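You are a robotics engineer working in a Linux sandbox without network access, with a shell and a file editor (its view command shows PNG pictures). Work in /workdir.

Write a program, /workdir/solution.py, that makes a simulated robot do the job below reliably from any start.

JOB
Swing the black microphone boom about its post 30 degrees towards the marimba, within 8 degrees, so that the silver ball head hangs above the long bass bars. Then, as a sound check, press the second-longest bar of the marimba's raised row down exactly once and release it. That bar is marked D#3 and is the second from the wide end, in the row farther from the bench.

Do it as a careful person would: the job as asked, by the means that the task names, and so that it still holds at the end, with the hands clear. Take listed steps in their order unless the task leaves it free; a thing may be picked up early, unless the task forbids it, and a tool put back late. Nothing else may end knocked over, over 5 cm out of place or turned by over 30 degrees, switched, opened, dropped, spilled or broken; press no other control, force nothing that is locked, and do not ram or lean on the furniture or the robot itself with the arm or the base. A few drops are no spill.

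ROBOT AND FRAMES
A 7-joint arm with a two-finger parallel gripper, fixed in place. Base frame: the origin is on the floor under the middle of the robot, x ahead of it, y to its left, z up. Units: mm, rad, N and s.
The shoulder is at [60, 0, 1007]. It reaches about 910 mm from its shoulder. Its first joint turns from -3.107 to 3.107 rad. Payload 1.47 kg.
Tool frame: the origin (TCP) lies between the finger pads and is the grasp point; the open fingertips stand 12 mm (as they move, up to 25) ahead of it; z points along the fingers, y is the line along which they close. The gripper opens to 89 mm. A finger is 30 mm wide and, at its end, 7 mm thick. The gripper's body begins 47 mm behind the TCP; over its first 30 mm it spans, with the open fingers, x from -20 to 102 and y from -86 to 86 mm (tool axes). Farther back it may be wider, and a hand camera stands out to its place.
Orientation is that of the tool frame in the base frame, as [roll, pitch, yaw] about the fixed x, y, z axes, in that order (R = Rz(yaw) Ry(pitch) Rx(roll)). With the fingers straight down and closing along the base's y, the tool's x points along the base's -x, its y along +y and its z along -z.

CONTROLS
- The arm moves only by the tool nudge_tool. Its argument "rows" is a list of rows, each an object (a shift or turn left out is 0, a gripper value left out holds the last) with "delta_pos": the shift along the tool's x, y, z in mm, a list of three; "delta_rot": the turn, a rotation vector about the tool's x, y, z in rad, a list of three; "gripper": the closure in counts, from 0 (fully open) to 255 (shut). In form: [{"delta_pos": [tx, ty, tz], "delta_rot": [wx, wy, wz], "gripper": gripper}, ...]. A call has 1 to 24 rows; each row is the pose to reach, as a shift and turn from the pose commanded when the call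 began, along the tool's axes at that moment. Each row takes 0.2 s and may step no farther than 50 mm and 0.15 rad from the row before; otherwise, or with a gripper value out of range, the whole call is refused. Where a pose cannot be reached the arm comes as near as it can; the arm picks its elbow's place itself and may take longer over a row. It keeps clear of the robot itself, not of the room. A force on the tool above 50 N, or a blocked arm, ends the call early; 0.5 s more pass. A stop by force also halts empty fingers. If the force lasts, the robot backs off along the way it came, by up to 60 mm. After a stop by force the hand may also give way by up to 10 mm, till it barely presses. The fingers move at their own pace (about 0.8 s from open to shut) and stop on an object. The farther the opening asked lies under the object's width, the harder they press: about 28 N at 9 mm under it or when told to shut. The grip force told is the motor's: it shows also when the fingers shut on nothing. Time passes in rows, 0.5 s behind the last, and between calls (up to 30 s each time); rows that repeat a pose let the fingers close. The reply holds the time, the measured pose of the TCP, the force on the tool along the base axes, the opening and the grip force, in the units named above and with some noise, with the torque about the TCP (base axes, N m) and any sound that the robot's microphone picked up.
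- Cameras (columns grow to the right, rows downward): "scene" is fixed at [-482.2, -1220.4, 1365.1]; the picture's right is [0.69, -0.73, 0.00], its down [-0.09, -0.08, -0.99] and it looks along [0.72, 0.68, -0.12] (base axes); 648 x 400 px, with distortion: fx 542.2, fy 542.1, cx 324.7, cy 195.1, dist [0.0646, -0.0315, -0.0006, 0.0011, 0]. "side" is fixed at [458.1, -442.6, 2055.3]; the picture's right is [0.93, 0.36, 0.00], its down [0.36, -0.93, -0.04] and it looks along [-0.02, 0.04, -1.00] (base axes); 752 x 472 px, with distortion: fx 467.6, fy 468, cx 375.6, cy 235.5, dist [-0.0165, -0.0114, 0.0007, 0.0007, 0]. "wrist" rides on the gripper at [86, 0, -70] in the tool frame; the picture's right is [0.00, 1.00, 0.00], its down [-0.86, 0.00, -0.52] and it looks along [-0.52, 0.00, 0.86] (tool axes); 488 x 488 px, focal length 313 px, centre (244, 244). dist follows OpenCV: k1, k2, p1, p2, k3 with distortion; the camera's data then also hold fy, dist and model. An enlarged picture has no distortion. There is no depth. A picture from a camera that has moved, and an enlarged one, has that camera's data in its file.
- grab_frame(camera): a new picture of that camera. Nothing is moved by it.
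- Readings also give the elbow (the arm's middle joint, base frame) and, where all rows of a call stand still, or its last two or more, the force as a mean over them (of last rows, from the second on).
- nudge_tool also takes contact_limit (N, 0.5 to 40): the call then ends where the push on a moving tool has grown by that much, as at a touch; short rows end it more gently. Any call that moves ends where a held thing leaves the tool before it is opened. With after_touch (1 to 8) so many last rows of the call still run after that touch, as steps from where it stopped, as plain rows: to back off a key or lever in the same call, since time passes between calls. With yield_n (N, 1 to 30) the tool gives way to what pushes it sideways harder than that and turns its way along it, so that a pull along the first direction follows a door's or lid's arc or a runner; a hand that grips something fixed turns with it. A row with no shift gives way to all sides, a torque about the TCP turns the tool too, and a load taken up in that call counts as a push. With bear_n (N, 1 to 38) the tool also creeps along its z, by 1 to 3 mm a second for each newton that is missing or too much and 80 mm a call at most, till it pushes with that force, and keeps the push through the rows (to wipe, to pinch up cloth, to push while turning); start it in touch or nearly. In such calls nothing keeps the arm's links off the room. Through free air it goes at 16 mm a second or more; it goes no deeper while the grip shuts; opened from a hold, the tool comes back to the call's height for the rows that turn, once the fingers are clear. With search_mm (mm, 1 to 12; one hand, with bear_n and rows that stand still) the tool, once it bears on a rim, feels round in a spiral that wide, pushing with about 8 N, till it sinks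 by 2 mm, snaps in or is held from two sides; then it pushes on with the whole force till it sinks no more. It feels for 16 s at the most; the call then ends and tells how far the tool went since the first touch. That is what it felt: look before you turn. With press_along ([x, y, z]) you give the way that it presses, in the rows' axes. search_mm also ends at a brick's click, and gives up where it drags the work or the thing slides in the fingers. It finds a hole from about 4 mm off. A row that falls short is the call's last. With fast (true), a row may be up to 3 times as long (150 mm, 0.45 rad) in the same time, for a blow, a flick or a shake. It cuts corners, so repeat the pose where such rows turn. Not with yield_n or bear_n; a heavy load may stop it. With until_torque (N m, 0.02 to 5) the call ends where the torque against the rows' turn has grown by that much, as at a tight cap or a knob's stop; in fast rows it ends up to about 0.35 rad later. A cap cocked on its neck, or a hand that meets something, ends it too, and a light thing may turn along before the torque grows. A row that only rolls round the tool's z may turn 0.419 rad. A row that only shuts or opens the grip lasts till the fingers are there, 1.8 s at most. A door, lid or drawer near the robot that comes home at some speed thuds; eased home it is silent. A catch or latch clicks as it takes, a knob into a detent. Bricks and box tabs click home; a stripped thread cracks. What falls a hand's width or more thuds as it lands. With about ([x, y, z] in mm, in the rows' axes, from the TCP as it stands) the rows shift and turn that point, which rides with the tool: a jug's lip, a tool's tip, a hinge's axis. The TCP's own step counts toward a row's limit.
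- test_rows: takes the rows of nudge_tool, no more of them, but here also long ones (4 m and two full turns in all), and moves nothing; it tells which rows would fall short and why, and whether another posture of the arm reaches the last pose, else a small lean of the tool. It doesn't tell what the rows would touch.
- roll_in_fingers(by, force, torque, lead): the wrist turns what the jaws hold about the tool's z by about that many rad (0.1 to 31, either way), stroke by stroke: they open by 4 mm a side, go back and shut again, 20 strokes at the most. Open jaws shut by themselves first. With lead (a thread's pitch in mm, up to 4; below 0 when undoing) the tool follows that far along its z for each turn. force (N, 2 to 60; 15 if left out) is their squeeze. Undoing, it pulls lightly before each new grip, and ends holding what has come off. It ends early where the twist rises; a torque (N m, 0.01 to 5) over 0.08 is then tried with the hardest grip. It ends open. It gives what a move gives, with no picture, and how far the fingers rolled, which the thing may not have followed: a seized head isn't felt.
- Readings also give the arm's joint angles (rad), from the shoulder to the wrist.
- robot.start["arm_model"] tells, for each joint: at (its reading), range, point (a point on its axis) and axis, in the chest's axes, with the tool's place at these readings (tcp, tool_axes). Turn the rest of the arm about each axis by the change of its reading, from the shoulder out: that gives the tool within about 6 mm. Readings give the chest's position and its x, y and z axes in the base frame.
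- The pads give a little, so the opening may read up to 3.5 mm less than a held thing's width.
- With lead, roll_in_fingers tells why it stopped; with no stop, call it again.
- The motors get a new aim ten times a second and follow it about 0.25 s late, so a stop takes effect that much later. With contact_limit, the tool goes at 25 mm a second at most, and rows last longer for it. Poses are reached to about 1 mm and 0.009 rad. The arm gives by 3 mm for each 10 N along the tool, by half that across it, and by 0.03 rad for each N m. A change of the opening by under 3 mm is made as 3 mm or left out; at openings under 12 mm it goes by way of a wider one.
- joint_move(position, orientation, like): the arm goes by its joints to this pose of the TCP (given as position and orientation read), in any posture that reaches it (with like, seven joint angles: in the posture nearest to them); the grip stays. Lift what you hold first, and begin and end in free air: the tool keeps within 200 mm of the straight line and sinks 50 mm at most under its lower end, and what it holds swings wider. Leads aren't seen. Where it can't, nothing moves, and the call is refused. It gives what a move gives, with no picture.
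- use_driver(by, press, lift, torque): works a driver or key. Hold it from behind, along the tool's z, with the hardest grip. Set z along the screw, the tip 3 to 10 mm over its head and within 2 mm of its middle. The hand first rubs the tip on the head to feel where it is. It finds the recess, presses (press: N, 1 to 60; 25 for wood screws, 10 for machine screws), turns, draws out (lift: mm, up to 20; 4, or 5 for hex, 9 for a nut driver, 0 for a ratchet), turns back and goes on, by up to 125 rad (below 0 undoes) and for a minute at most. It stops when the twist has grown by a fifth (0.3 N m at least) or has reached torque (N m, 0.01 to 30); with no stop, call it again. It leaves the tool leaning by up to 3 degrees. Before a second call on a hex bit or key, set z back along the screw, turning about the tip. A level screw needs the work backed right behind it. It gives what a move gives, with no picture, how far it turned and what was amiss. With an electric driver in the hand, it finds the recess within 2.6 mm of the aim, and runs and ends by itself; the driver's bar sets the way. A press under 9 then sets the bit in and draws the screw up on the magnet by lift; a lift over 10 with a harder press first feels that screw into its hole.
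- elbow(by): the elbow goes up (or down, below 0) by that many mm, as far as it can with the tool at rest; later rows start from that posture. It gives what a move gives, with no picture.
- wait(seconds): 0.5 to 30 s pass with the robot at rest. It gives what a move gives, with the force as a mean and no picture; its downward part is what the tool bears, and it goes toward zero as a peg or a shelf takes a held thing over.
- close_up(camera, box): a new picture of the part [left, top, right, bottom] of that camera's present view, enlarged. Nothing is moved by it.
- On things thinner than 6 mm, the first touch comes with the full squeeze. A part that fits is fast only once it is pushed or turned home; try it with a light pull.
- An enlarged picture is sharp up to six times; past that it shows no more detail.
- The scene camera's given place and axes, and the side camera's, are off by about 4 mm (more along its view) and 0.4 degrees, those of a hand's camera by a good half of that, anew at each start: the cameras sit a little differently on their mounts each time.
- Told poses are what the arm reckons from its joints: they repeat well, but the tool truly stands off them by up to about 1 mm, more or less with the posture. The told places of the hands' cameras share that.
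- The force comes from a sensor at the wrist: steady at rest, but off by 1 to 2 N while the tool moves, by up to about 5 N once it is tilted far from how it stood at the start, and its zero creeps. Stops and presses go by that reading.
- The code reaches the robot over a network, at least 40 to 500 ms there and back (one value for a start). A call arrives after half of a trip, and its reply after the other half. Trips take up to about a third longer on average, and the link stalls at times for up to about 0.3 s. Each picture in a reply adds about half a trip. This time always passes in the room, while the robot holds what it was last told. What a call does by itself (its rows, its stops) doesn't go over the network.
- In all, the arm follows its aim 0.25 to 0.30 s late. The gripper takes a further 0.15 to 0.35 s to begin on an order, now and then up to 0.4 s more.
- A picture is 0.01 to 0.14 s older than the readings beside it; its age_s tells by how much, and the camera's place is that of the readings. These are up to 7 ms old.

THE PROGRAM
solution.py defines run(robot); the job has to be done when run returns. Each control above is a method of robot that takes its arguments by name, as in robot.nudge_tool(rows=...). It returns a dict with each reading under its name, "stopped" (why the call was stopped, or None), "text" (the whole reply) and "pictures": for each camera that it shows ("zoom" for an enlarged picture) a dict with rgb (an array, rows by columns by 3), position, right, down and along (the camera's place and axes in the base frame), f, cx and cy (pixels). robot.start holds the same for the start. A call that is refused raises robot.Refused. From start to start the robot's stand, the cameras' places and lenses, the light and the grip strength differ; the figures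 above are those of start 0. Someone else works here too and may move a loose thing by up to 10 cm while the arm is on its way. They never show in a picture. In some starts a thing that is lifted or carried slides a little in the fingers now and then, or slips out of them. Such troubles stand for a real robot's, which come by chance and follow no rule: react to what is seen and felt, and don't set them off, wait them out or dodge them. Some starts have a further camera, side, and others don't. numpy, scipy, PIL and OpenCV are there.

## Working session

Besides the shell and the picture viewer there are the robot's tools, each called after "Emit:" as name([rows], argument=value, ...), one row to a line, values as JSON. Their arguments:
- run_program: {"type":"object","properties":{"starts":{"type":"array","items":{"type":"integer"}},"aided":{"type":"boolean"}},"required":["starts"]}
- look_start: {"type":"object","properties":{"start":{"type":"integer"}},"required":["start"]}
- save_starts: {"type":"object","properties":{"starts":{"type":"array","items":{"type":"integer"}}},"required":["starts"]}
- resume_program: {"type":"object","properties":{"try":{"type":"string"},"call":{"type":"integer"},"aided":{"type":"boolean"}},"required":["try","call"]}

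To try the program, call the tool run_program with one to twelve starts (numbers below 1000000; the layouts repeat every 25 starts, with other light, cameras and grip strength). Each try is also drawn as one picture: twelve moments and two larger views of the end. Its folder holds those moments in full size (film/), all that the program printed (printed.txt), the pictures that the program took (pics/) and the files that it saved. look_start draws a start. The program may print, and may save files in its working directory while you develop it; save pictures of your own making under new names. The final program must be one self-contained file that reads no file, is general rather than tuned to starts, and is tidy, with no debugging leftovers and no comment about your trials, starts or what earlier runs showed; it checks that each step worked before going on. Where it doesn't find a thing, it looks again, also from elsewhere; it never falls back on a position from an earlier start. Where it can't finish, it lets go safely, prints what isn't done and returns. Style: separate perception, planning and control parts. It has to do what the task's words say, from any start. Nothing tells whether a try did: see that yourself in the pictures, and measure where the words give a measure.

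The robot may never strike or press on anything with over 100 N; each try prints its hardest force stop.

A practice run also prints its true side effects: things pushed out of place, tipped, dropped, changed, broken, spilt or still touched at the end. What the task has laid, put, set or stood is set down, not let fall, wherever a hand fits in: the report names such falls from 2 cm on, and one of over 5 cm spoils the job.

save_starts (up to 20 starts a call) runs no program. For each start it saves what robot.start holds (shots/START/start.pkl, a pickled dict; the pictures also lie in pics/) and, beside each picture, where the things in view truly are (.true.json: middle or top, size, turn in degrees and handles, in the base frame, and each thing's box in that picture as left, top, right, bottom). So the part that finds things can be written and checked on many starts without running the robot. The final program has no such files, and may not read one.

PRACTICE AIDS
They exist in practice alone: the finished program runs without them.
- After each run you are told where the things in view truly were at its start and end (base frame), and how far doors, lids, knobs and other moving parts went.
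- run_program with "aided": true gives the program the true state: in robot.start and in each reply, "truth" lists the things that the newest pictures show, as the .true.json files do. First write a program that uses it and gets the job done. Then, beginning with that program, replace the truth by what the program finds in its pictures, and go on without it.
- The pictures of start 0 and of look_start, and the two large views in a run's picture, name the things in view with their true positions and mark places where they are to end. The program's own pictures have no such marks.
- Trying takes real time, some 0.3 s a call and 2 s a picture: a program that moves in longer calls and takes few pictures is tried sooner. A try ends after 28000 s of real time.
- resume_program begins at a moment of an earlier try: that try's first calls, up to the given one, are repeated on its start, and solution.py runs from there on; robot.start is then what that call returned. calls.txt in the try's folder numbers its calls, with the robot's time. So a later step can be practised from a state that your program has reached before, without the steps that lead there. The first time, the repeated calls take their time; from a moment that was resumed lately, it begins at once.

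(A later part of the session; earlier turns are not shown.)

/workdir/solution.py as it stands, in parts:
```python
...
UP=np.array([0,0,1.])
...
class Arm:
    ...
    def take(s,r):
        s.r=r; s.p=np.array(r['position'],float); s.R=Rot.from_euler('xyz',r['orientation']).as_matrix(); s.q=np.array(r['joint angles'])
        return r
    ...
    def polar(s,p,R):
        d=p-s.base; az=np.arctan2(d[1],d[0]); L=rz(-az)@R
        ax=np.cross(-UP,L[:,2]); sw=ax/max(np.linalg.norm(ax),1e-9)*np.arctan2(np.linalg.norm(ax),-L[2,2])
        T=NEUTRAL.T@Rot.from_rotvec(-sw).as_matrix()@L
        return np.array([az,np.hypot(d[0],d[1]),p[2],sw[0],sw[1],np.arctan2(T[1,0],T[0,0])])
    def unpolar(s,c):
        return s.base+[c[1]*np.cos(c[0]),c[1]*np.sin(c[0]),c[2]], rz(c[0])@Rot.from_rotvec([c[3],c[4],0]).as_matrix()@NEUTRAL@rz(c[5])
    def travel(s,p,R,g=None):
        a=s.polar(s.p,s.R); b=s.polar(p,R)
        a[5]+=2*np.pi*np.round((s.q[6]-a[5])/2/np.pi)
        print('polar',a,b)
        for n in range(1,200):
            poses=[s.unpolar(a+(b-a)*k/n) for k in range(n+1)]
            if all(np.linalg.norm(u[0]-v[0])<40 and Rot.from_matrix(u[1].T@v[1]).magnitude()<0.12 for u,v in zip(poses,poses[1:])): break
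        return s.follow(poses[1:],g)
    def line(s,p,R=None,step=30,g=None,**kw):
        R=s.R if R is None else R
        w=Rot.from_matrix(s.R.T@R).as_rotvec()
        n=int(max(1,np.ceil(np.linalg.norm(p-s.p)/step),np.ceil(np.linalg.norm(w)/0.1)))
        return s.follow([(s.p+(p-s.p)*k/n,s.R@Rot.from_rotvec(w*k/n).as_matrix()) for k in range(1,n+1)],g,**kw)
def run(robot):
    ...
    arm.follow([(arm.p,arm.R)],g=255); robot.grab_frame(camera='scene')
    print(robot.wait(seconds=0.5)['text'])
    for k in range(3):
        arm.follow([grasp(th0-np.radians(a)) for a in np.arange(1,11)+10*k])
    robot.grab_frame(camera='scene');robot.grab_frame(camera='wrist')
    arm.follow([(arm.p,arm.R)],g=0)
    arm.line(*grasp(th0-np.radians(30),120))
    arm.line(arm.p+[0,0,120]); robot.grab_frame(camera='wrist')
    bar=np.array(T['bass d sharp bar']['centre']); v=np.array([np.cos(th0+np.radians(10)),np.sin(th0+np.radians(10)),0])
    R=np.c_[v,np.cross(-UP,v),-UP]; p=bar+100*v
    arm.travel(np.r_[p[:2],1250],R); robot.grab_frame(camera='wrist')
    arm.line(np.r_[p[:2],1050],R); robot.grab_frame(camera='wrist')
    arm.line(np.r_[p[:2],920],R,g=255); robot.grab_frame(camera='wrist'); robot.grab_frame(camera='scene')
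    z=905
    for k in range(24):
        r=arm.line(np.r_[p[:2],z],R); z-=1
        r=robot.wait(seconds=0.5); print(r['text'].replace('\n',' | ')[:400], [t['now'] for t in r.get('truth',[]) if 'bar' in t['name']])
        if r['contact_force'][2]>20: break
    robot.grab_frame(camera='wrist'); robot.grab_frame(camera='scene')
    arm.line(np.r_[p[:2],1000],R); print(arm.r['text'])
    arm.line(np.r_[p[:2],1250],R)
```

```bash
cd /workdir; ls runs/003_start0 runs/003_start0/*/; cat runs/003_start0/printed.txt | cut -c1-260 | head -70; cat runs/003_start0/calls.txt | cut -c1-150
```

```text
runs/003_start0:
calls.txt
film
film.png
pics
printed.txt
solution.py

runs/003_start0/film/:
00_0s.png
01_5s.png
02_11s.png
03_11s.png
04_17s.png
05_26s.png
06_28s.png
07_35s.png
08_38s.png
09_38s.png
10_43s.png
11_48s.png

runs/003_start0/pics/:
000_scene.json
000_scene.png
000_side.json
000_side.png
000_wrist.json
000_wrist.png
004_wrist.json
004_wrist.png
006_wrist.json
006_wrist.png
008_wrist.json
008_wrist.png
011_wrist.json
011_wrist.png
013_wrist.json
013_wrist.png
017_wrist.json
017_wrist.png
019_wrist.json
019_wrist.png
022_wrist.json
022_wrist.png
024_scene.json
024_scene.png
030_scene.json
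030_scene.png
031_wrist.json
031_wrist.png
036_wrist.json
036_wrist.png
t 1.1 p [ 128.9 -293.1 1334.3] err [-0.4  0.5 -0.5] F [0.3, 0.4, -0.3] T [-0.06, 0.04, 0.01] w 88.9 0.0 q [-1.35 -0.15  0.01  1.04  0.    2.25  1.8 ] el [62.0, -8.1, 1305.0] None []
polar [  -1.34  301.09 1334.3    -0.     -0.      1.8 ] [  -1.31  440.   1440.      0.     -0.8     0.  ]
t 5.1 p [ 174.8 -425.4 1440.4] err [ 0.92 -0.39  0.4 ] F [-0.1, 0.3, 0.1] T [-0.02, -0.02, 0.01] w 88.9 0.0 q [-1.09 -0.29 -0.13  1.27 -0.09  1.35  0.05] el [38.1, 26.9, 1303.1] None []
t: 5.1
position: [174.8, -425.4, 1440.4]
orientation: [3.136, -0.805, -1.305]
contact_force: [-0.1, 0.3, 0.1]
torque: [-0.02, -0.02, 0.01]
width: 88.9
gripper_force: 0.0
joint angles: [-1.093, -0.291, -0.134, 1.272, -0.093, 1.354, 0.051]
elbow: [38.1, 26.9, 1303.1]
joints allow a turn about the tool's z of: [3.142, -3.316]
chest position: [-0.0, -0.0, 1006.9]
chest axes: [[1.0, 0.0, 0.0], [0.0, 1.0, 0.0], [0.0, 0.0, 1.0]]
polar [  -1.31  440.62 1440.4    -0.     -0.81    0.  ] [  -0.79  440.   1440.     -0.     -0.8     0.  ]
t 7.0 p [ 370.6 -310.4 1441.3] err [-0.53  0.73  1.3 ] F [0.1, -0.1, 0.2] T [0.02, 0.02, 0.01] w 88.9 0.0 q [-0.92 -0.28  0.09  1.26  0.06  1.36 -0.03] el [44.0, 28.0, 1302.9] None []
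polar [  -0.79  439.11 1441.3     0.     -0.8     0.  ] [  -0.26  440.   1440.     -0.     -0.8    -0.  ]
t 8.9 p [ 485.2 -115.  1439.6] err [ 0.19 -1.12 -0.4 ] F [0.1, -0.1, 0.2] T [0.0, 0.04, 0.0] w 88.9 0.0 q [-0.74 -0.31  0.3   1.27  0.21  1.36 -0.12] el [39.9, 39.0, 1301.1] None []
polar [  -0.26  440.48 1439.6     0.     -0.8    -0.  ] [   0.26  440.   1440.      0.     -0.8     0.  ]
t 10.8 p [ 484.9  115.  1441.1] err [-0.11  1.12  1.1 ] F [0.5, 0.9, 0.5] T [-0.09, 0.11, -0.05] w 88.9 0.0 q [-0.54 -0.35  0.47  1.26  0.36  1.4  -0.2 ] el [22.9, 49.9, 1298.0] None []
polar [   0.26  440.19 1441.1    -0.     -0.81    0.  ] [   0.79  440.   1440.      0.     -0.8    -0.  ]
t 12.7 p [ 371.7  310.7 1440.2] err [ 0.57 -0.43  0.2 ] F [0.7, 0.2, 0.4] T [-0.06, 0.12, 0.05] w 88.9 0.0 q [-0.32 -0.41  0.6   1.25  0.55  1.46 -0.29] el [-4.0, 53.2, 1293.2] None []
polar [   0.78  440.1  1440.2     0.     -0.8     0.  ] [  -1.19  505.81 1316.3     0.71   -0.44    0.55]
t 17.4 p [ 423.3 -329.6 1344.9] err [-0.1   0.06  0.01] F [0.5, 0.2, 0.0] T [-0.05, 0.07, -0.01] w 88.9 0.1 q [-0.84 -0.08 -0.19  1.3   0.65  1.53  0.24] el [71.0, -27.0, 1303.1] None []
t 19.2 p [ 246.4 -470.2 1315.9] err [-0.21 -0.08 -0.4 ] F [0.9, 0.3, 0.1] T [-0.04, 0.1, -0.05] w 88.9 0.2 q [-1.08  0.01 -0.49  1.3   0.83  1.62  0.32] el [61.0, -54.0, 1300.0] None []
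t 20.6 p [ 247.3 -469.6 1197. ] err [0.69 0.52 0.7 ] F [0.0, 0.1, -0.3] T [-0.02, -0.02, 0.0] w 88.9 0.1 q [-1.03 -0.14 -0.45  1.77  0.77  1.32  0.13] el [42.9, -17.1, 1304.1] None []
t 26.1 p [ 333.5 -486.1 1114.5] err [-0.93 -0.45 -1.5 ] F [0.4, 0.4, 0.6] T [-0.03, 0.11, -0.04] w 88.9 0.1 q [-0.94 -0.04 -0.36  1.9   0.87  1.04  0.07] el [68.0, -42.1, 1301.9] None []
t 28.1 p [ 333.9 -485.9 1115.5] err [0.4 0.2 1. ] F [0.4, 0.1, 0.7] T [-0.05, 0.15, 0.08] w 17.6 28.0 q [-0.93 -0.04 -0.36  1.9   0.87  1.04  0.08] el [68.0, -40.9, 1302.0] None []
t: 29.3
position: [334.0, -485.9, 1115.5]
orientation: [-2.306, -0.002, -1.747]
contact_force: [0.8, 0.1, 0.6]
mean force: [0.49, 0.01, 0.56]
torque: [-0.13, 0.22, -0.02]
width: 17.6
gripper_force: 27.8
joint angles: [-0.934, -0.038, -0.361, 1.901, 0.869, 1.038, 0.077]
elbow: [68.0, -40.9, 1302.0]
chest position: [-0.0, -0.0, 1006.9]
chest axes: [[1.0, 0.0, 0.0], [0.0, 1.0, 0.0], [0.0, 0.0, 1.0]]
t 32.6 p [ 396.9 -503.1 1115.4] err [ 0.18 -0.72 -0.6 ] F [-0.1, -0.3, 0.1] T [-0.25, 0.13, -0.24] w 17.2 27.9 q [-0.85  0.02 -0.28  1.88  0.84  0.77  0.31] el [85.1, -50.8, 1298.9] None []
t 35.2 p [ 455.1 -530.2 1115.4] err [-0.06 -0.54 -0.6 ] F [-1.0, -1.6, -2.5] T [-0.2, 0.24, 0.08] w 17.6 27.9 q [-0.77  0.14 -0.24  1.77  0.75  0.57  0.6 ] el [118.0, -73.0, 1290.1] None []
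t 37.8 p [ 507.4 -566.9 1115.7] err [-0.57 -0.22 -0.3 ] F [-1.9, -0.8, -4.4] T [-0.34, 0.27, -0.16] w 17.6 27.8 q [-0.67  0.34 -0.3   1.56  0.56  0.49  0.97] el [164.0, -102.0, 1267.1] None []
t 41.2 p [ 508.  -567.7 1114.5] err [ 0.6 -0.8 -1.2] F [-0.2, 0.2, 0.1] T [-0.01, 0.0, 0.0] w 88.9 0.0 q [-0.67  0.34 -0.3   1.55  0.57  0.5   0.96] el [164.1, -103.0, 1266.0] None []
t 43.0 p [ 438.4 -506.7 1198.6] err [-1.28  2.62  2.3 ] F [0.2, 0.2, 0.3] T [0.0, 0.04, -0.03] w 88.9 0.1 q [-0.61 -0.01 -0.36  1.76  0.36  0.59  1.08] el [87.9, -42.2, 1300.1] None []
t 44.4 p [ 439.  -507.8 1317.8] err [ 0.6 -1.1 -0.8] F [-0.2, 0.1, 0.2] T [0.0, -0.01, 0.01] w 88.9 0.0 q [-0.64  0.1  -0.39  1.3   0.33  0.95  1.18] el [109.9, -61.9, 1294.0] None []
polar [  -0.93  633.64 1317.8     0.19   -0.82    1.34] [  -0.07  666.64 1250.      0.     -0.     -1.64]
t 47.7 p [ 585.9 -372.9 1293.1] err [ -74.07 -113.51   16.39] F [0.1, 0.0, -0.1] T [-0.01, 0.01, 0.0] w 88.9 0.1 q [-0.64  0.65 -0.16  0.32  0.28  1.66  0.22] el [230.1, -136.9, 1209.0] None []
Traceback (most recent call last):
  File "solution.py", line 75, in run
    arm.travel(np.r_[p[:2],1250],R); robot.grab_frame(camera='wrist')
    ~~~~~~~~~~^^^^^^^^^^^^^^^^^^^^^
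  File "solution.py", line 41, in travel
    return s.follow(poses[1:],g)
           ~~~~~~~~^^^^^^^^^^^^^
  File "solution.py", line 23, in follow
    r=s.take(s.robot.nudge_tool(rows=s.rows(poses[i:i+20],g),**kw))
             ~~~~~~~~~~~~~~~~~~^^^^^^^^^^^^^^^^^^^^^^^^^^^^^^^^^^^
Refused: row 1 steps farther than a row can; nothing moved
1 1.1 s nudge_tool
2 5.1 s nudge_tool
3 5.1 s grab_frame
4 7.0 s nudge_tool
5 7.1 s grab_frame
6 8.9 s nudge_tool
7 9.0 s grab_frame
8 10.8 s nudge_tool
9 10.8 s grab_frame
10 12.7 s nudge_tool
11 12.8 s grab_frame
12 17.4 s nudge_tool
13 19.2 s nudge_tool
14 19.2 s grab_frame
15 20.6 s nudge_tool
16 20.7 s grab_frame
17 26.1 s nudge_tool
18 26.1 s grab_frame
19 28.1 s nudge_tool
20 28.2 s grab_frame
21 29.3 s wait
22 32.6 s nudge_tool
23 35.2 s nudge_tool
24 37.8 s nudge_tool
25 37.9 s grab_frame
26 38.0 s grab_frame
27 41.2 s nudge_tool
28 43.0 s nudge_tool
29 44.4 s nudge_tool
30 44.5 s grab_frame
31 47.7 s nudge_tool
```

View /workdir/runs/003_start0/film.png

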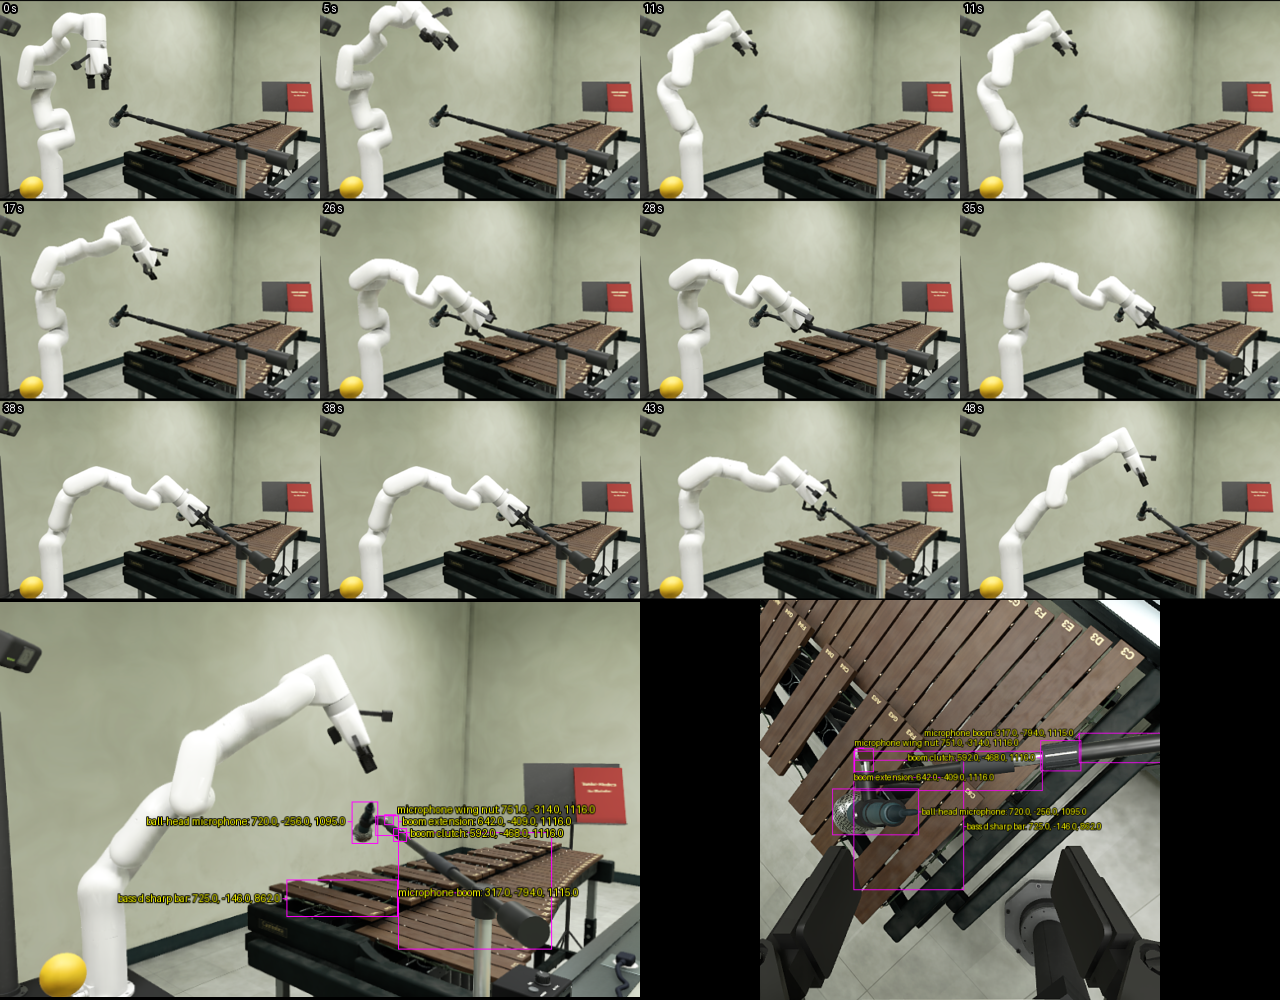

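```bash
cd /workdir; cat > mp.py <<'E'
import sys,glob,numpy as np,cv2,os
out=sys.argv[1]; cols=int(sys.argv[2]); fs=sys.argv[3:]
ims=[]
for f in fs:
    im=cv2.imread(f); cv2.putText(im,os.path.basename(f)[:-4],(5,20),0,0.6,(0,255,255),2); ims.append(im)
H=max(i.shape[0] for i in ims);W=max(i.shape[1] for i in ims)
R=-(-len(ims)//cols)
M=np.zeros((R*H,cols*W,3),np.uint8)
for k,i in enumerate(ims): M[k//cols*H:k//cols*H+i.shape[0],k%cols*W:k%cols*W+i.shape[1]]=i
cv2.imwrite(out,M)
E
python3 mp.py view/a.png 4 runs/003_start0/pics/0*_wrist.png
```

```text
(no output)
```

View /workdir/view/a.png

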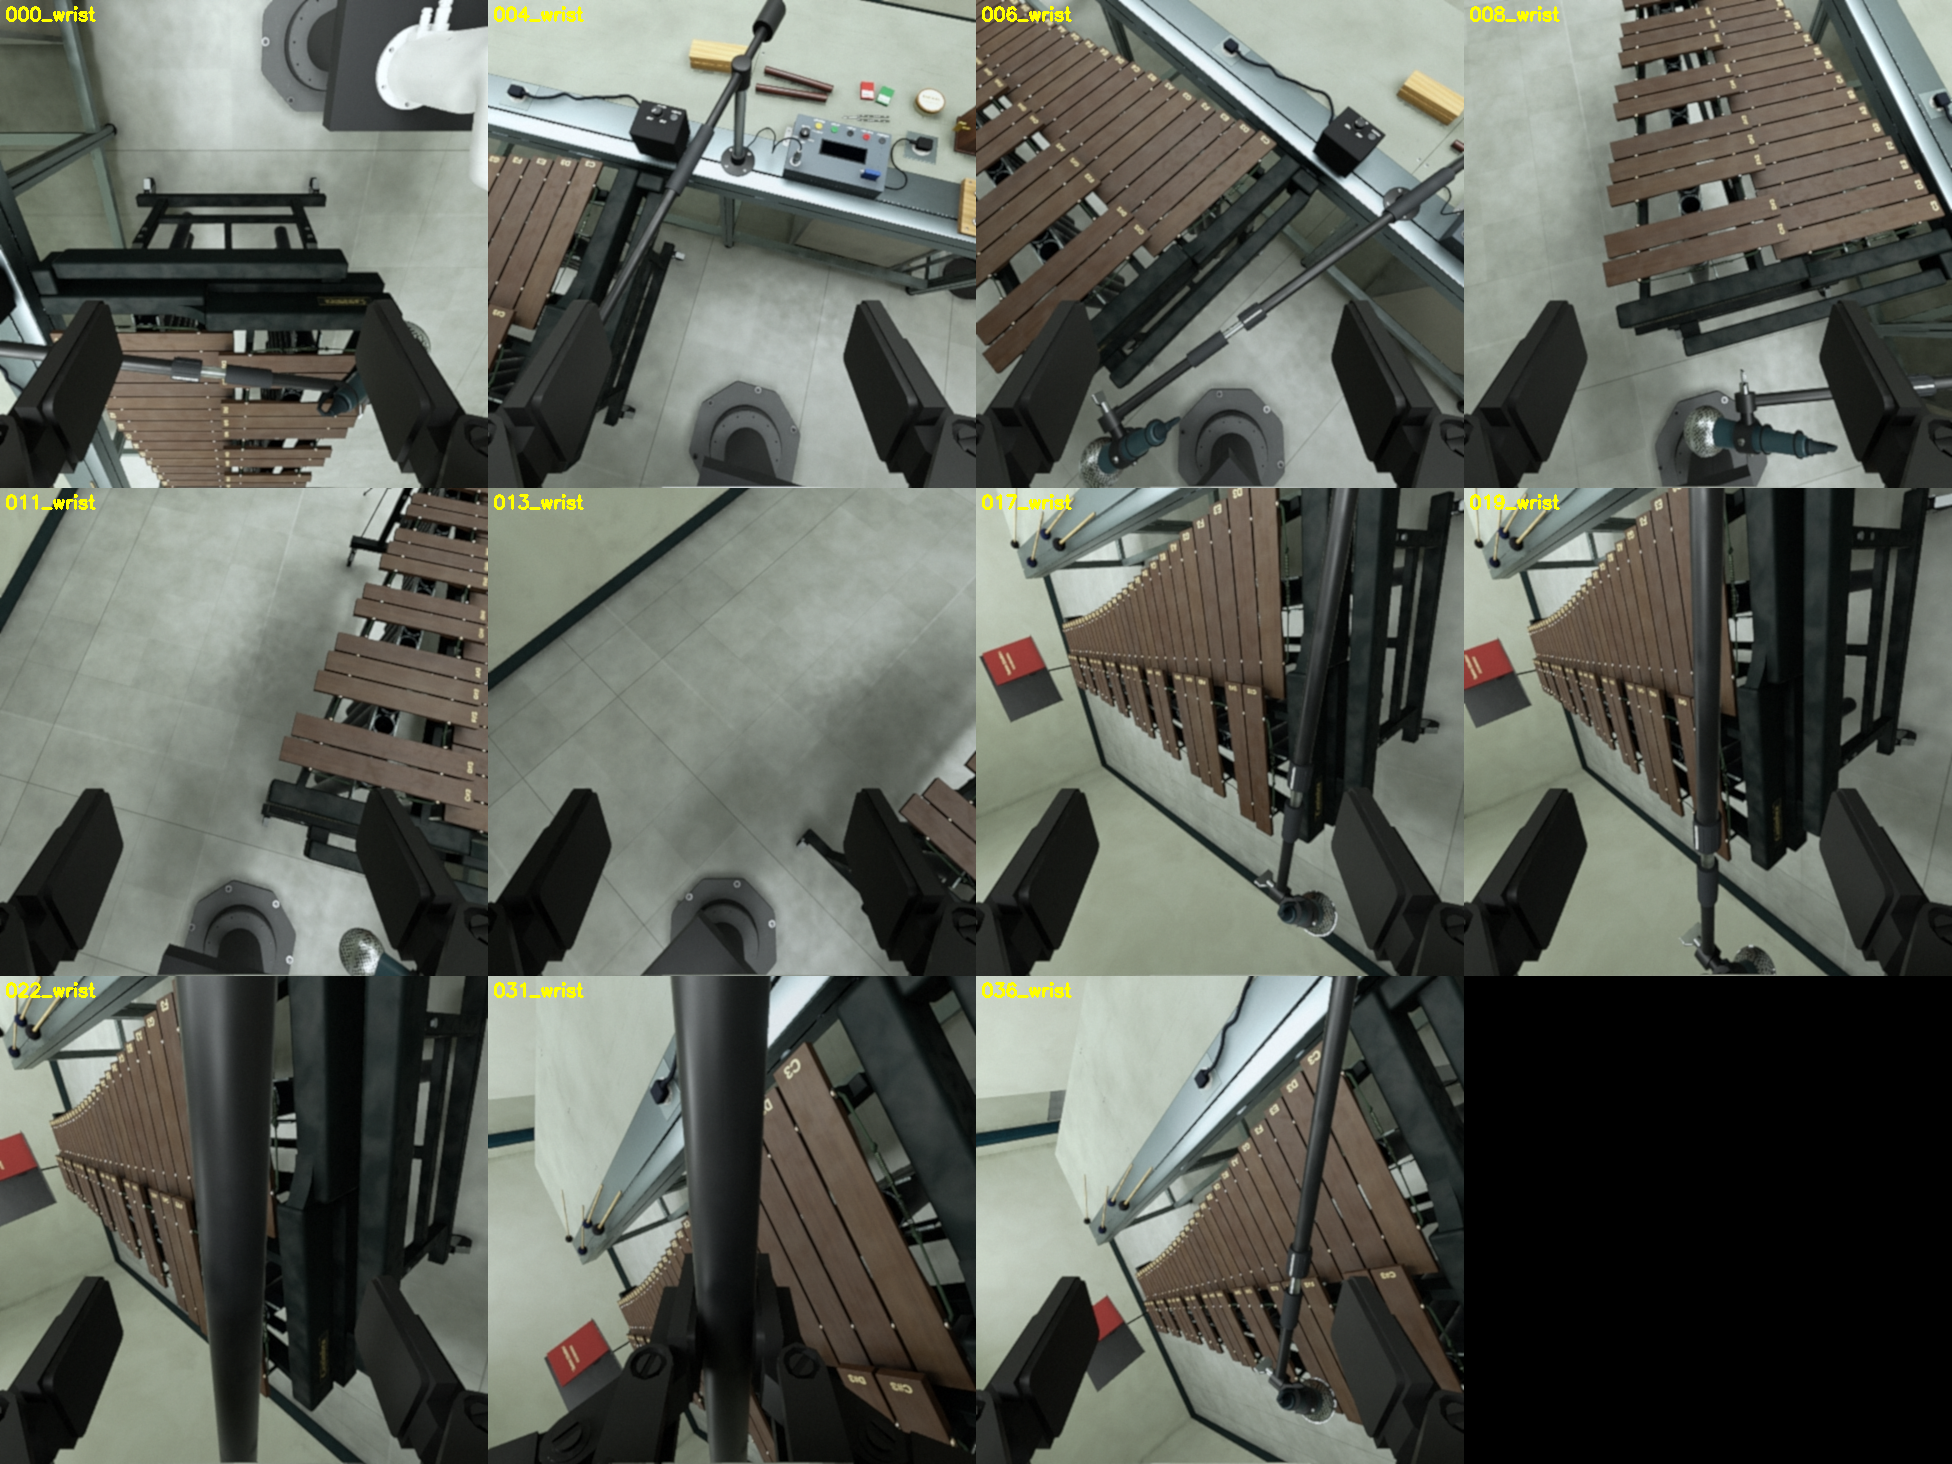

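```bash
cd /workdir; python3 - <<'E'
s=open('solution.py').read()
i=s.index("    bar=np.array(T['bass")
s=s[:i]+'''    bar=np.array(T['bass d sharp bar']['centre']); v=np.array([np.cos(th0+np.radians(10)),np.sin(th0+np.radians(10)),0])
    n=np.array([v[1],-v[0],0]); t=np.radians(30); z=n*np.sin(t)-UP*np.cos(t); R=np.c_[np.cross(-v,z),-v,z]
    p=bar+90*v; tip=R@[-15,0,25]; p=p-tip
    c=arm.polar(p,R)
    arm.travel(*arm.unpolar(np.array([c[0]-0.45,480,1400,0,-np.radians(46),0]))); robot.grab_frame(camera='wrist')
    arm.travel(*arm.unpolar(np.array([c[0],480,1400,0,-np.radians(46),0]))); robot.grab_frame(camera='wrist')
    arm.travel(p+[0,0,200]-80*n,R); robot.grab_frame(camera='wrist')
    arm.line(p+[0,0,120],R); robot.grab_frame(camera='wrist')
    arm.line(p+[0,0,40],R,g=255); robot.grab_frame(camera='wrist'); robot.grab_frame(camera='scene')
    arm.line(p+[0,0,18],R,step=5)
    for k in range(24):
        r=arm.take(robot.nudge_tool(rows=[{'delta_pos':(arm.R.T@[0,0,-1.]).tolist()}]))
        r=robot.wait(seconds=0.5); print(r['position'],r['mean force'],r['torque'],[l for l in r['text'].split('\\n') if 'sound' in l or 'hear' in l], [t['now'] for t in r.get('truth',[]) if 'bar' in t['name']])
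        if r['contact_force'][2]>20: break
    r=robot.grab_frame(camera='wrist'); robot.grab_frame(camera='scene');print([t['now'] for t in r.get('truth',[]) if 'bar' in t['name']])
    arm.line(p+[0,0,120],R); print(arm.r['text'])
    arm.line(p+[0,0,200]-80*n,R)
'''
open('solution.py','w').write(s)
E
```

```text
(no output)
```

Emit:
run_program(starts=[6], aided=true)

```text
start 6: the program ran to its end; ended at 105 s after 94 calls; force stops 0; side effects: none; picture: runs/004_start6/film.png
truly, at the start (base frame, mm): microphone boom middle [332.0, -828.0, 1115.0], turned to 25.0 degrees (shut 0.0, open 100.0); bass d sharp bar middle [775.0, -196.0, 862.0], slid to -0.0 (shut 0.0, open 5.0); ball-head microphone middle [411.0, -160.0, 1095.0], turned to 40.0 degrees (shut 0.0, open 70.0); boom extension middle [420.0, -331.0, 1116.0], slid to -0.0 (shut 0.0, open 200.0); microphone wing nut middle [467.0, -195.0, 1116.0], turned to -0.0 degrees (shut 0.0, open 90.0); boom clutch middle [407.0, -408.0, 1116.0], turned to 0.0 degrees (shut 0.0, open 90.0)
truly, at the end (base frame, mm): microphone boom middle [366.0, -844.0, 1115.0], turned to 55.0 degrees (shut 0.0, open 100.0); bass d sharp bar middle [775.0, -196.0, 862.0], slid to -0.0 (shut 0.0, open 5.0); ball-head microphone middle [768.0, -305.0, 1095.0], turned to 40.0 degrees (shut 0.0, open 70.0); bass c sharp bar middle [713.0, -189.0, 862.0], slid to -0.0 (shut 0.0, open 5.0); microphone wing nut middle [799.0, -363.0, 1116.0], turned to -0.0 degrees (shut 0.0, open 90.0); bass f sharp bar middle [896.0, -211.0, 862.0], slid to -0.0 (shut 0.0, open 5.0); boom extension middle [691.0, -458.0, 1116.0], slid to 0.0 (shut 0.0, open 200.0); bass g sharp bar middle [955.0, -218.0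, 862.0], slid to -0.0 (shut 0.0, open 5.0); bass a sharp bar middle [1013.0, -226.0, 862.0], slid to 0.0 (shut 0.0, open 5.0); boom clutch middle [641.0, -517.0, 1116.0], turned to 0.0 degrees (shut 0.0, open 90.0)
truly, parts that move: microphone boom turns from 0 (shut) to 100 (open) degrees: 25 at the start, 24.9 to 55 on the way, 55 at the end; bass d sharp bar slides from 0 (shut) to 5 (open) mm: -0 at the start, -0 to 2.9 on the way, -0 at the end; ball-head microphone turns from 0 (shut) to 70 (open) degrees: 40 at the start, 40 to 40 on the way, 40 at the end; boom extension slides from 0 (shut) to 200 (open) mm: -0 at the start, -0 to -0 on the way, 0 at the end; microphone wing nut turns from 0 (shut) to 90 (open) degrees: -0 at the start, -0 to -0 on the way, -0 at the end; boom clutch turns from 0 (shut) to 90 (open) degrees: 0 at the start, 0 to 0 on the way, 0 at the end; bass c bar slides from 0 (shut) to 5 (open) mm: 0 at the start, 0 to 0 on the way, 0 at the end; bass d bar slides from 0 (shut) to 5 (open) mm: -0 at the start, -0 to -0 on the way, -0 at the end
 [] [-0.0, -0.0, -0.0, -0.0, 0.0, -0.0, -0.0]
[775.9, -106.2, 898.8] [-0.14, 0.07, 0.56] [-0.03, 0.01, -0.03] [] [-0.0, -0.0, -0.0, -0.0, 0.0, -0.0, -0.0]
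[776.0, -106.3, 897.9] [0.02, 0.16, 0.51] [-0.03, 0.05, -0.02] [] [-0.0, -0.0, -0.0, -0.0, 0.0, -0.0, -0.0]
[776.1, -106.4, 896.7] [0.16, 0.1, 0.69] [-0.01, 0.08, -0.01] [] [-0.0, -0.0, -0.0, -0.0, 0.0, -0.0, -0.0]
[776.1, -106.1, 895.8] [-0.28, 0.24, 3.38] [-0.02, 0.11, -0.01] [] [0.7, -0.0, -0.0, -0.0, 0.0, -0.0, -0.0]
[776.1, -106.1, 895.7] [-0.51, 0.27, 3.78] [-0.04, 0.1, -0.02] [] [0.8, -0.0, -0.0, -0.0, 0.0, -0.0, -0.0]
[776.1, -106.1, 895.5] [-1.07, 0.36, 4.65] [-0.01, 0.11, -0.01] [] [1.0, -0.0, -0.0, -0.0, 0.0, -0.0, -0.0]
[776.2, -106.3, 895.2] [-1.73, 0.54, 5.71] [-0.03, 0.13, -0.03] [] [1.2, -0.0, -0.0, -0.0, 0.0, -0.0, -0.0]
[776.2, -106.3, 895.0] [-2.32, 0.66, 6.76] [-0.03, 0.15, -0.03] [] [1.5, -0.0, -0.0, -0.0, 0.0, -0.0, -0.0]
[776.2, -106.3, 894.9] [-2.51, 0.68, 6.97] [-0.05, 0.17, -0.04] [] [1.5, -0.0, -0.0, -0.0, 0.0, -0.0, -0.0]
[776.3, -106.4, 894.7] [-2.92, 0.78, 7.81] [-0.04, 0.16, -0.03] [] [1.8, -0.0, -0.0, -0.0, 0.0, -0.0, -0.0]
[776.3, -106.4, 894.3] [-3.5, 0.87, 8.87] [0.0, 0.19, -0.02] [] [2.0, -0.0, -0.0, -0.0, 0.0, -0.0, -0.0]
[776.4, -106.4, 894.1] [-4.12, 0.96, 9.88] [-0.01, 0.19, -0.02] [] [2.3, -0.0, -0.0, -0.0, 0.0, -0.0, -0.0]
[776.6, -106.5, 893.8] [-4.6, 1.13, 10.78] [-0.01, 0.22, -0.02] [] [2.5, -0.0, -0.0, -0.0, 0.0, -0.0, -0.0]
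[776.8, -106.5, 893.7] [-3.98, 0.62, 11.46] [-0.01, 0.19, -0.02] [] [2.7, -0.0, -0.0, -0.0, 0.0, -0.0, -0.0]
[776.8, -106.5, 893.4] [-4.6, 0.75, 12.44] [-0.01, 0.2, -0.03] [] [2.9, -0.0, -0.0, -0.0, 0.0, -0.0, -0.0]
[2.9, -0.0, -0.0, -0.0, 0.0, -0.0, -0.0]
t 102.9 p [ 775.2 -105.9 1000.9] err [ -0.33   0.1  -10.25] F [0.0, -0.1, 0.6] T [0.0, 0.05, -0.01] w 0.0 16.6 q [ 0.01  0.53 -0.22  1.44  0.3   0.7  -0.34] el [251.9, -10.0, 1235.0] None []
t: 102.9
position: [775.2, -105.9, 1000.9]
orientation: [-3.138, -0.517, -0.002]
contact_force: [0.0, -0.1, 0.6]
torque: [0.0, 0.05, -0.01]
width: 0.0
gripper_force: 16.6
joint angles: [0.007, 0.527, -0.223, 1.435, 0.3, 0.698, -0.34]
elbow: [251.9, -10.0, 1235.0]
joints allow a turn about the tool's z of: [3.665, -3.316]
chest position: [0.0, 0.1, 1006.9]
chest axes: [[1.0, 0.0, 0.0], [0.0, 1.0, 0.0], [0.0, 0.0, 1.0]]
t 104.6 p [ 695.9 -105.5 1091.7] err [0.37 0.46 0.55] F [0.4, 0.2, 0.5] T [-0.03, 0.1, -0.03] w 0.0 16.8 q [ 0.05  0.2  -0.26  1.64  0.2   0.81 -0.3 ] el [168.1, -8.1, 1284.0] None []
```

```bash
cd /workdir; cat runs/004_start6/printed.txt | cut -c1-220 | grep -E '^(t |\[|polar)'; python3 mp.py view/a.png 4 $(ls runs/004_start6/pics/0*_wrist.png runs/004_start6/pics/1*_wrist.png 2>/dev/null| tail -8)
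```

```text
t 1.0 p [ 230.7 -222.2 1334.8] err [-0.1  0.1 -0.2] F [0.1, 0.1, 0.1] T [-0.01, 0.02, -0.01] w 88.8 0.1 q [-0.92 -0.22  0.    1.1   0.    2.25  2.23] el [53.1, 9.0, 1304.0] None []
polar [  -0.92  280.2  1334.8    -0.     -0.      2.23] [  -1.31  440.   1440.      0.     -0.8     0.  ]
t 5.2 p [ 174.3 -424.9 1440.1] err [0.42 0.11 0.1 ] F [0.8, 1.5, 1.8] T [0.0, 0.14, -0.13] w 88.8 0.1 q [-0.73 -0.31 -0.36  1.26 -0.25  1.38  0.14] el [15.2, 16.0, 1301.0] None []
polar [  -1.31  440.01 1440.1     0.     -0.8    -0.  ] [  -0.79  440.   1440.     -0.     -0.8     0.  ]
t 7.1 p [ 370.9 -311.5 1439. ] err [-0.23 -0.37 -1.  ] F [0.4, 1.1, 1.8] T [0.01, 0.18, -0.13] w 88.8 0.0 q [-0.52 -0.29 -0.16  1.28 -0.12  1.36  0.07] el [25.1, 10.0, 1302.0] None []
polar [  -0.79  440.1  1439.     -0.01   -0.8    -0.  ] [  -0.26  440.   1440.     -0.     -0.8    -0.  ]
t 8.9 p [ 484.7 -114.3 1441.2] err [-0.31 -0.42  1.2 ] F [-0.2, 0.2, 1.4] T [0.01, 0.13, -0.03] w 88.8 0.1 q [-0.3  -0.29  0.02  1.28  0.03  1.34 -0.01] el [27.1, 12.1, 1303.0] None []
polar [  -0.26  439.81 1441.2     0.01   -0.81   -0.  ] [   0.26  440.   1440.      0.     -0.8     0.  ]
t 10.8 p [ 485.1  114.4 1439.9] err [ 0.09  0.52 -0.1 ] F [0.0, -0.1, 0.7] T [0.0, 0.07, 0.0] w 88.8 0.0 q [-0.14 -0.3   0.26  1.27  0.17  1.37 -0.09] el [24.1, 19.0, 1302.2] None []
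polar [   0.26  440.22 1439.9    -0.01   -0.8     0.  ] [   0.79  440.   1440.      0.     -0.8    -0.  ]
t 12.7 p [ 370.9  310.1 1439.7] err [-0.23 -1.03 -0.3 ] F [-0.3, -1.1, -0.1] T [0.13, -0.04, 0.04] w 88.8 0.0 q [ 0.08 -0.33  0.42  1.26  0.32  1.39 -0.18] el [7.9, 17.0, 1298.9] None []
polar [   0.78  439.11 1439.7     0.     -0.8    -0.01] [  -1.14  571.41 1316.3     0.69   -0.47    0.6 ]
t 17.3 p [ 501.3 -297.1 1348.9] err [-1.21  1.12 -2.65] F [-0.5, 0.2, 0.5] T [-0.04, 0.0, -0.05] w 88.8 0.1 q [-0.52  0.04 -0.34  1.16  0.62  1.49  0.26] el [103.0, -45.1, 1298.0] None []
t 19.5 p [ 296.6 -520.1 1315.9] err [-0.01  0.02 -0.4 ] F [-0.2, 0.5, 1.3] T [-0.02, 0.13, -0.06] w 88.8 0.0 q [-1.01  0.26 -0.62  1.03  0.98  1.66  0.36] el [96.3, -114.9, 1278.9] None []
t 21.0 p [ 296.9 -519.9 1196.3] err [0.29 0.22 0.  ] F [0.3, 0.5, 1.1] T [-0.04, 0.15, -0.08] w 88.8 0.0 q [-0.87  0.08 -0.59  1.57  0.88  1.32  0.15] el [79.8, -68.8, 1296.0] None []
t 26.5 p [ 384.2 -535.8 1115. ] err [-0.23 -0.15 -1.  ] F [0.2, 0.2, 1.4] T [0.0, 0.17, -0.04] w 88.8 0.1 q [-0.78  0.2  -0.52  1.65  0.97  1.08  0.1 ] el [115.2, -91.0, 1285.2] None []
t 28.3 p [ 384.5 -535.6 1115.2] err [0.3 0.2 0.2] F [0.4, 0.3, 2.2] T [0.04, 0.06, -0.09] w 17.6 23.3 q [-0.78  0.2  -0.52  1.65  0.97  1.08  0.1 ] el [115.2, -91.0, 1285.2] None []
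t 32.0 p [ 447.1 -552.6 1115.2] err [ 0.38 -0.22 -0.8 ] F [-0.1, 3.8, 1.5] T [-0.07, 0.2, -0.28] w 17.6 22.8 q [-0.67  0.27 -0.49  1.59  0.94  0.85  0.34] el [140.8, -96.1, 1276.9] None []
t 34.6 p [ 505.3 -579.7 1115.3] err [ 0.14 -0.04 -0.7 ] F [0.4, 2.9, -1.5] T [-0.01, 0.19, -0.22] w 17.6 23.0 q [-0.63  0.42 -0.45  1.43  0.86  0.69  0.62] el [177.1, -115.2, 1255.0] None []
t 37.2 p [ 558.  -616.7 1115.4] err [ 0.03 -0.02 -0.6 ] F [1.0, 4.4, -2.3] T [0.06, 0.14, -0.29] w 17.6 23.0 q [-0.6   0.67 -0.53  1.12  0.76  0.68  0.97] el [225.0, -144.0, 1209.0] None []
t 39.4 p [ 558.  -616.6 1115.6] err [0.  0.1 0.2] F [0.3, 1.4, 1.8] T [-0.02, 0.19, -0.15] w 88.8 0.1 q [-0.59  0.67 -0.53  1.12  0.75  0.68  0.97] el [225.0, -144.0, 1209.0] None []
t 41.1 p [ 488.4 -559.5 1197.8] err [-1.28 -0.18  1.5 ] F [0.3, 1.4, 1.9] T [-0.01, 0.19, -0.15] w 88.8 0.0 q [-0.45  0.3  -0.62  1.42  0.6   0.71  0.99] el [162.0, -82.9, 1273.9] None []
t 42.5 p [ 488.9 -560.  1317.1] err [ 0.5 -0.5 -0.7] F [0.5, 1.0, 1.5] T [0.01, 0.16, -0.13] w 88.8 0.1 q [-0.66  0.49 -0.61  0.79  0.63  1.15  1.14] el [180.9, -132.0, 1245.3] None []
polar [  -0.92  705.38 1317.1     0.19   -0.82    1.35] [  -0.6  480.  1400.     0.    -0.8   -0. ]
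t 46.0 p [ 456.9 -268.4 1400.5] err [-0.05  1.47  0.5 ] F [0.4, 1.2, 1.5] T [-0.03, 0.18, -0.14] w 88.8 0.2 q [-0.12 -0.3  -0.33  1.42 -0.2   1.21  0.12] el [17.9, -12.1, 1302.0] None []
polar [  -0.59  479.13 1400.5    -0.     -0.81    0.  ] [  -0.15  480.   1400.     -0.     -0.8     0.  ]
t 47.9 p [ 534.6  -70.9 1399.6] err [-0.22 -0.56 -0.4 ] F [0.3, 0.5, 1.1] T [-0.03, 0.14, -0.06] w 88.8 0.1 q [ 0.05 -0.28 -0.14  1.41 -0.08  1.2   0.05] el [30.1, -9.1, 1302.9] None []
polar [  -0.15  479.87 1399.6    -0.     -0.8    -0.  ] [  -0.17  644.31 1091.15    0.09   -0.52   -0.16]
t 51.1 p [ 695.3 -104.6 1092. ] err [-0.23  1.36  0.85] F [-0.1, 0.4, 0.8] T [-0.06, 0.05, -0.04] w 88.8 0.0 q [ 0.02  0.19 -0.23  1.65  0.2   0.81 -0.3 ] el [167.1, -10.0, 1284.9] None []
t 52.7 p [ 776.1 -106.3 1011.2] err [ 0.57 -0.3   0.05] F [0.0, 0.0, 0.5] T [-0.01, 0.05, -0.01] w 88.8 0.2 q [ 0.02  0.52 -0.25  1.42  0.31  0.71 -0.34] el [250.1, -9.0, 1236.0] None []
t 54.5 p [ 775.2 -104.9  931.4] err [-0.33  1.1   0.25] F [0.1, 0.0, 0.7] T [0.01, 0.07, 0.0] w 0.0 16.7 q [ 0.01  0.59 -0.2   1.55  0.36  0.52 -0.4 ] el [265.0, -8.9, 1223.1] None []
t 56.3 p [ 776.1 -106.1  908.7] err [ 0.57 -0.1  -0.45] F [0.0, 0.1, 1.0] T [-0.02, 0.08, -0.01] w 0.0 16.7 q [-0.02  0.62 -0.17  1.55  0.38  0.48 -0.43] el [271.9, -11.9, 1216.2] None []
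[776.2, -106.4, 907.8] [-0.06, 0.11, 0.82] [-0.01, 0.08, -0.01] [] [-0.0, -0.0, -0.0, -0.0, 0.0, -0.0, -0.0]
[776.0, -106.4, 906.9] [0.0, -0.05, 0.73] [0.0, 0.03, -0.01] [] [-0.0, -0.0, -0.0, -0.0, 0.0, -0.0, -0.0]
[775.9, -106.3, 905.8] [0.2, -0.02, 0.74] [-0.01, 0.09, -0.01] [] [-0.0, -0.0, -0.0, -0.0, 0.0, -0.0, -0.0]
[776.2, -106.1, 904.8] [0.26, -0.12, 0.72] [0.02, 0.09, 0.0] [] [-0.0, -0.0, -0.0, -0.0, 0.0, -0.0, -0.0]
[776.1, -106.1, 903.9] [0.42, 0.01, 0.7] [-0.01, 0.14, -0.01] [] [-0.0, -0.0, -0.0, -0.0, 0.0, -0.0, -0.0]
[776.2, -106.3, 902.8] [0.0, 0.0, 0.75] [0.0, 0.05, 0.0] [] [-0.0, -0.0, -0.0, -0.0, 0.0, -0.0, -0.0]
[776.1, -106.4, 901.9] [-0.14, 0.24, 0.68] [-0.05, 0.05, -0.03] [] [-0.0, -0.0, -0.0, -0.0, 0.0, -0.0, -0.0]
[776.1, -106.3, 901.0] [-0.03, 0.28, 0.42] [-0.04, 0.04, -0.03] [] [-0.0, -0.0, -0.0, -0.0, 0.0, -0.0, -0.0]
[776.1, -106.3, 900.0] [-0.11, 0.18, 0.56] [-0.02, 0.04, -0.01] [] [-0.0, -0.0, -0.0, -0.0, 0.0, -0.0, -0.0]
[775.9, -106.2, 898.8] [-0.14, 0.07, 0.56] [-0.03, 0.01, -0.03] [] [-0.0, -0.0, -0.0, -0.0, 0.0, -0.0, -0.0]
[776.0, -106.3, 897.9] [0.02, 0.16, 0.51] [-0.03, 0.05, -0.02] [] [-0.0, -0.0, -0.0, -0.0, 0.0, -0.0, -0.0]
[776.1, -106.4, 896.7] [0.16, 0.1, 0.69] [-0.01, 0.08, -0.01] [] [-0.0, -0.0, -0.0, -0.0, 0.0, -0.0, -0.0]
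[776.1, -106.1, 895.8] [-0.28, 0.24, 3.38] [-0.02, 0.11, -0.01] [] [0.7, -0.0, -0.0, -0.0, 0.0, -0.0, -0.0]
[776.1, -106.1, 895.7] [-0.51, 0.27, 3.78] [-0.04, 0.1, -0.02] [] [0.8, -0.0, -0.0, -0.0, 0.0, -0.0, -0.0]
[776.1, -106.1, 895.5] [-1.07, 0.36, 4.65] [-0.01, 0.11, -0.01] [] [1.0, -0.0, -0.0, -0.0, 0.0, -0.0, -0.0]
[776.2, -106.3, 895.2] [-1.73, 0.54, 5.71] [-0.03, 0.13, -0.03] [] [1.2, -0.0, -0.0, -0.0, 0.0, -0.0, -0.0]
[776.2, -106.3, 895.0] [-2.32, 0.66, 6.76] [-0.03, 0.15, -0.03] [] [1.5, -0.0, -0.0, -0.0, 0.0, -0.0, -0.0]
[776.2, -106.3, 894.9] [-2.51, 0.68, 6.97] [-0.05, 0.17, -0.04] [] [1.5, -0.0, -0.0, -0.0, 0.0, -0.0, -0.0]
[776.3, -106.4, 894.7] [-2.92, 0.78, 7.81] [-0.04, 0.16, -0.03] [] [1.8, -0.0, -0.0, -0.0, 0.0, -0.0, -0.0]
[776.3, -106.4, 894.3] [-3.5, 0.87, 8.87] [0.0, 0.19, -0.02] [] [2.0, -0.0, -0.0, -0.0, 0.0, -0.0, -0.0]
[776.4, -106.4, 894.1] [-4.12, 0.96, 9.88] [-0.01, 0.19, -0.02] [] [2.3, -0.0, -0.0, -0.0, 0.0, -0.0, -0.0]
[776.6, -106.5, 893.8] [-4.6, 1.13, 10.78] [-0.01, 0.22, -0.02] [] [2.5, -0.0, -0.0, -0.0, 0.0, -0.0, -0.0]
[776.8, -106.5, 893.7] [-3.98, 0.62, 11.46] [-0.01, 0.19, -0.02] [] [2.7, -0.0, -0.0, -0.0, 0.0, -0.0, -0.0]
[776.8, -106.5, 893.4] [-4.6, 0.75, 12.44] [-0.01, 0.2, -0.03] [] [2.9, -0.0, -0.0, -0.0, 0.0, -0.0, -0.0]
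[2.9, -0.0, -0.0, -0.0, 0.0, -0.0, -0.0]
t 102.9 p [ 775.2 -105.9 1000.9] err [ -0.33   0.1  -10.25] F [0.0, -0.1, 0.6] T [0.0, 0.05, -0.01] w 0.0 16.6 q [ 0.01  0.53 -0.22  1.44  0.3   0.7  -0.34] el [251.9, -10.0, 1235.0] None []
t 104.6 p [ 695.9 -105.5 1091.7] err [0.37 0.46 0.55] F [0.4, 0.2, 0.5] T [-0.03, 0.1, -0.03] w 0.0 16.8 q [ 0.05  0.2  -0.26  1.64  0.2   0.81 -0.3 ] el [168.1, -8.1, 1284.0] None []
```

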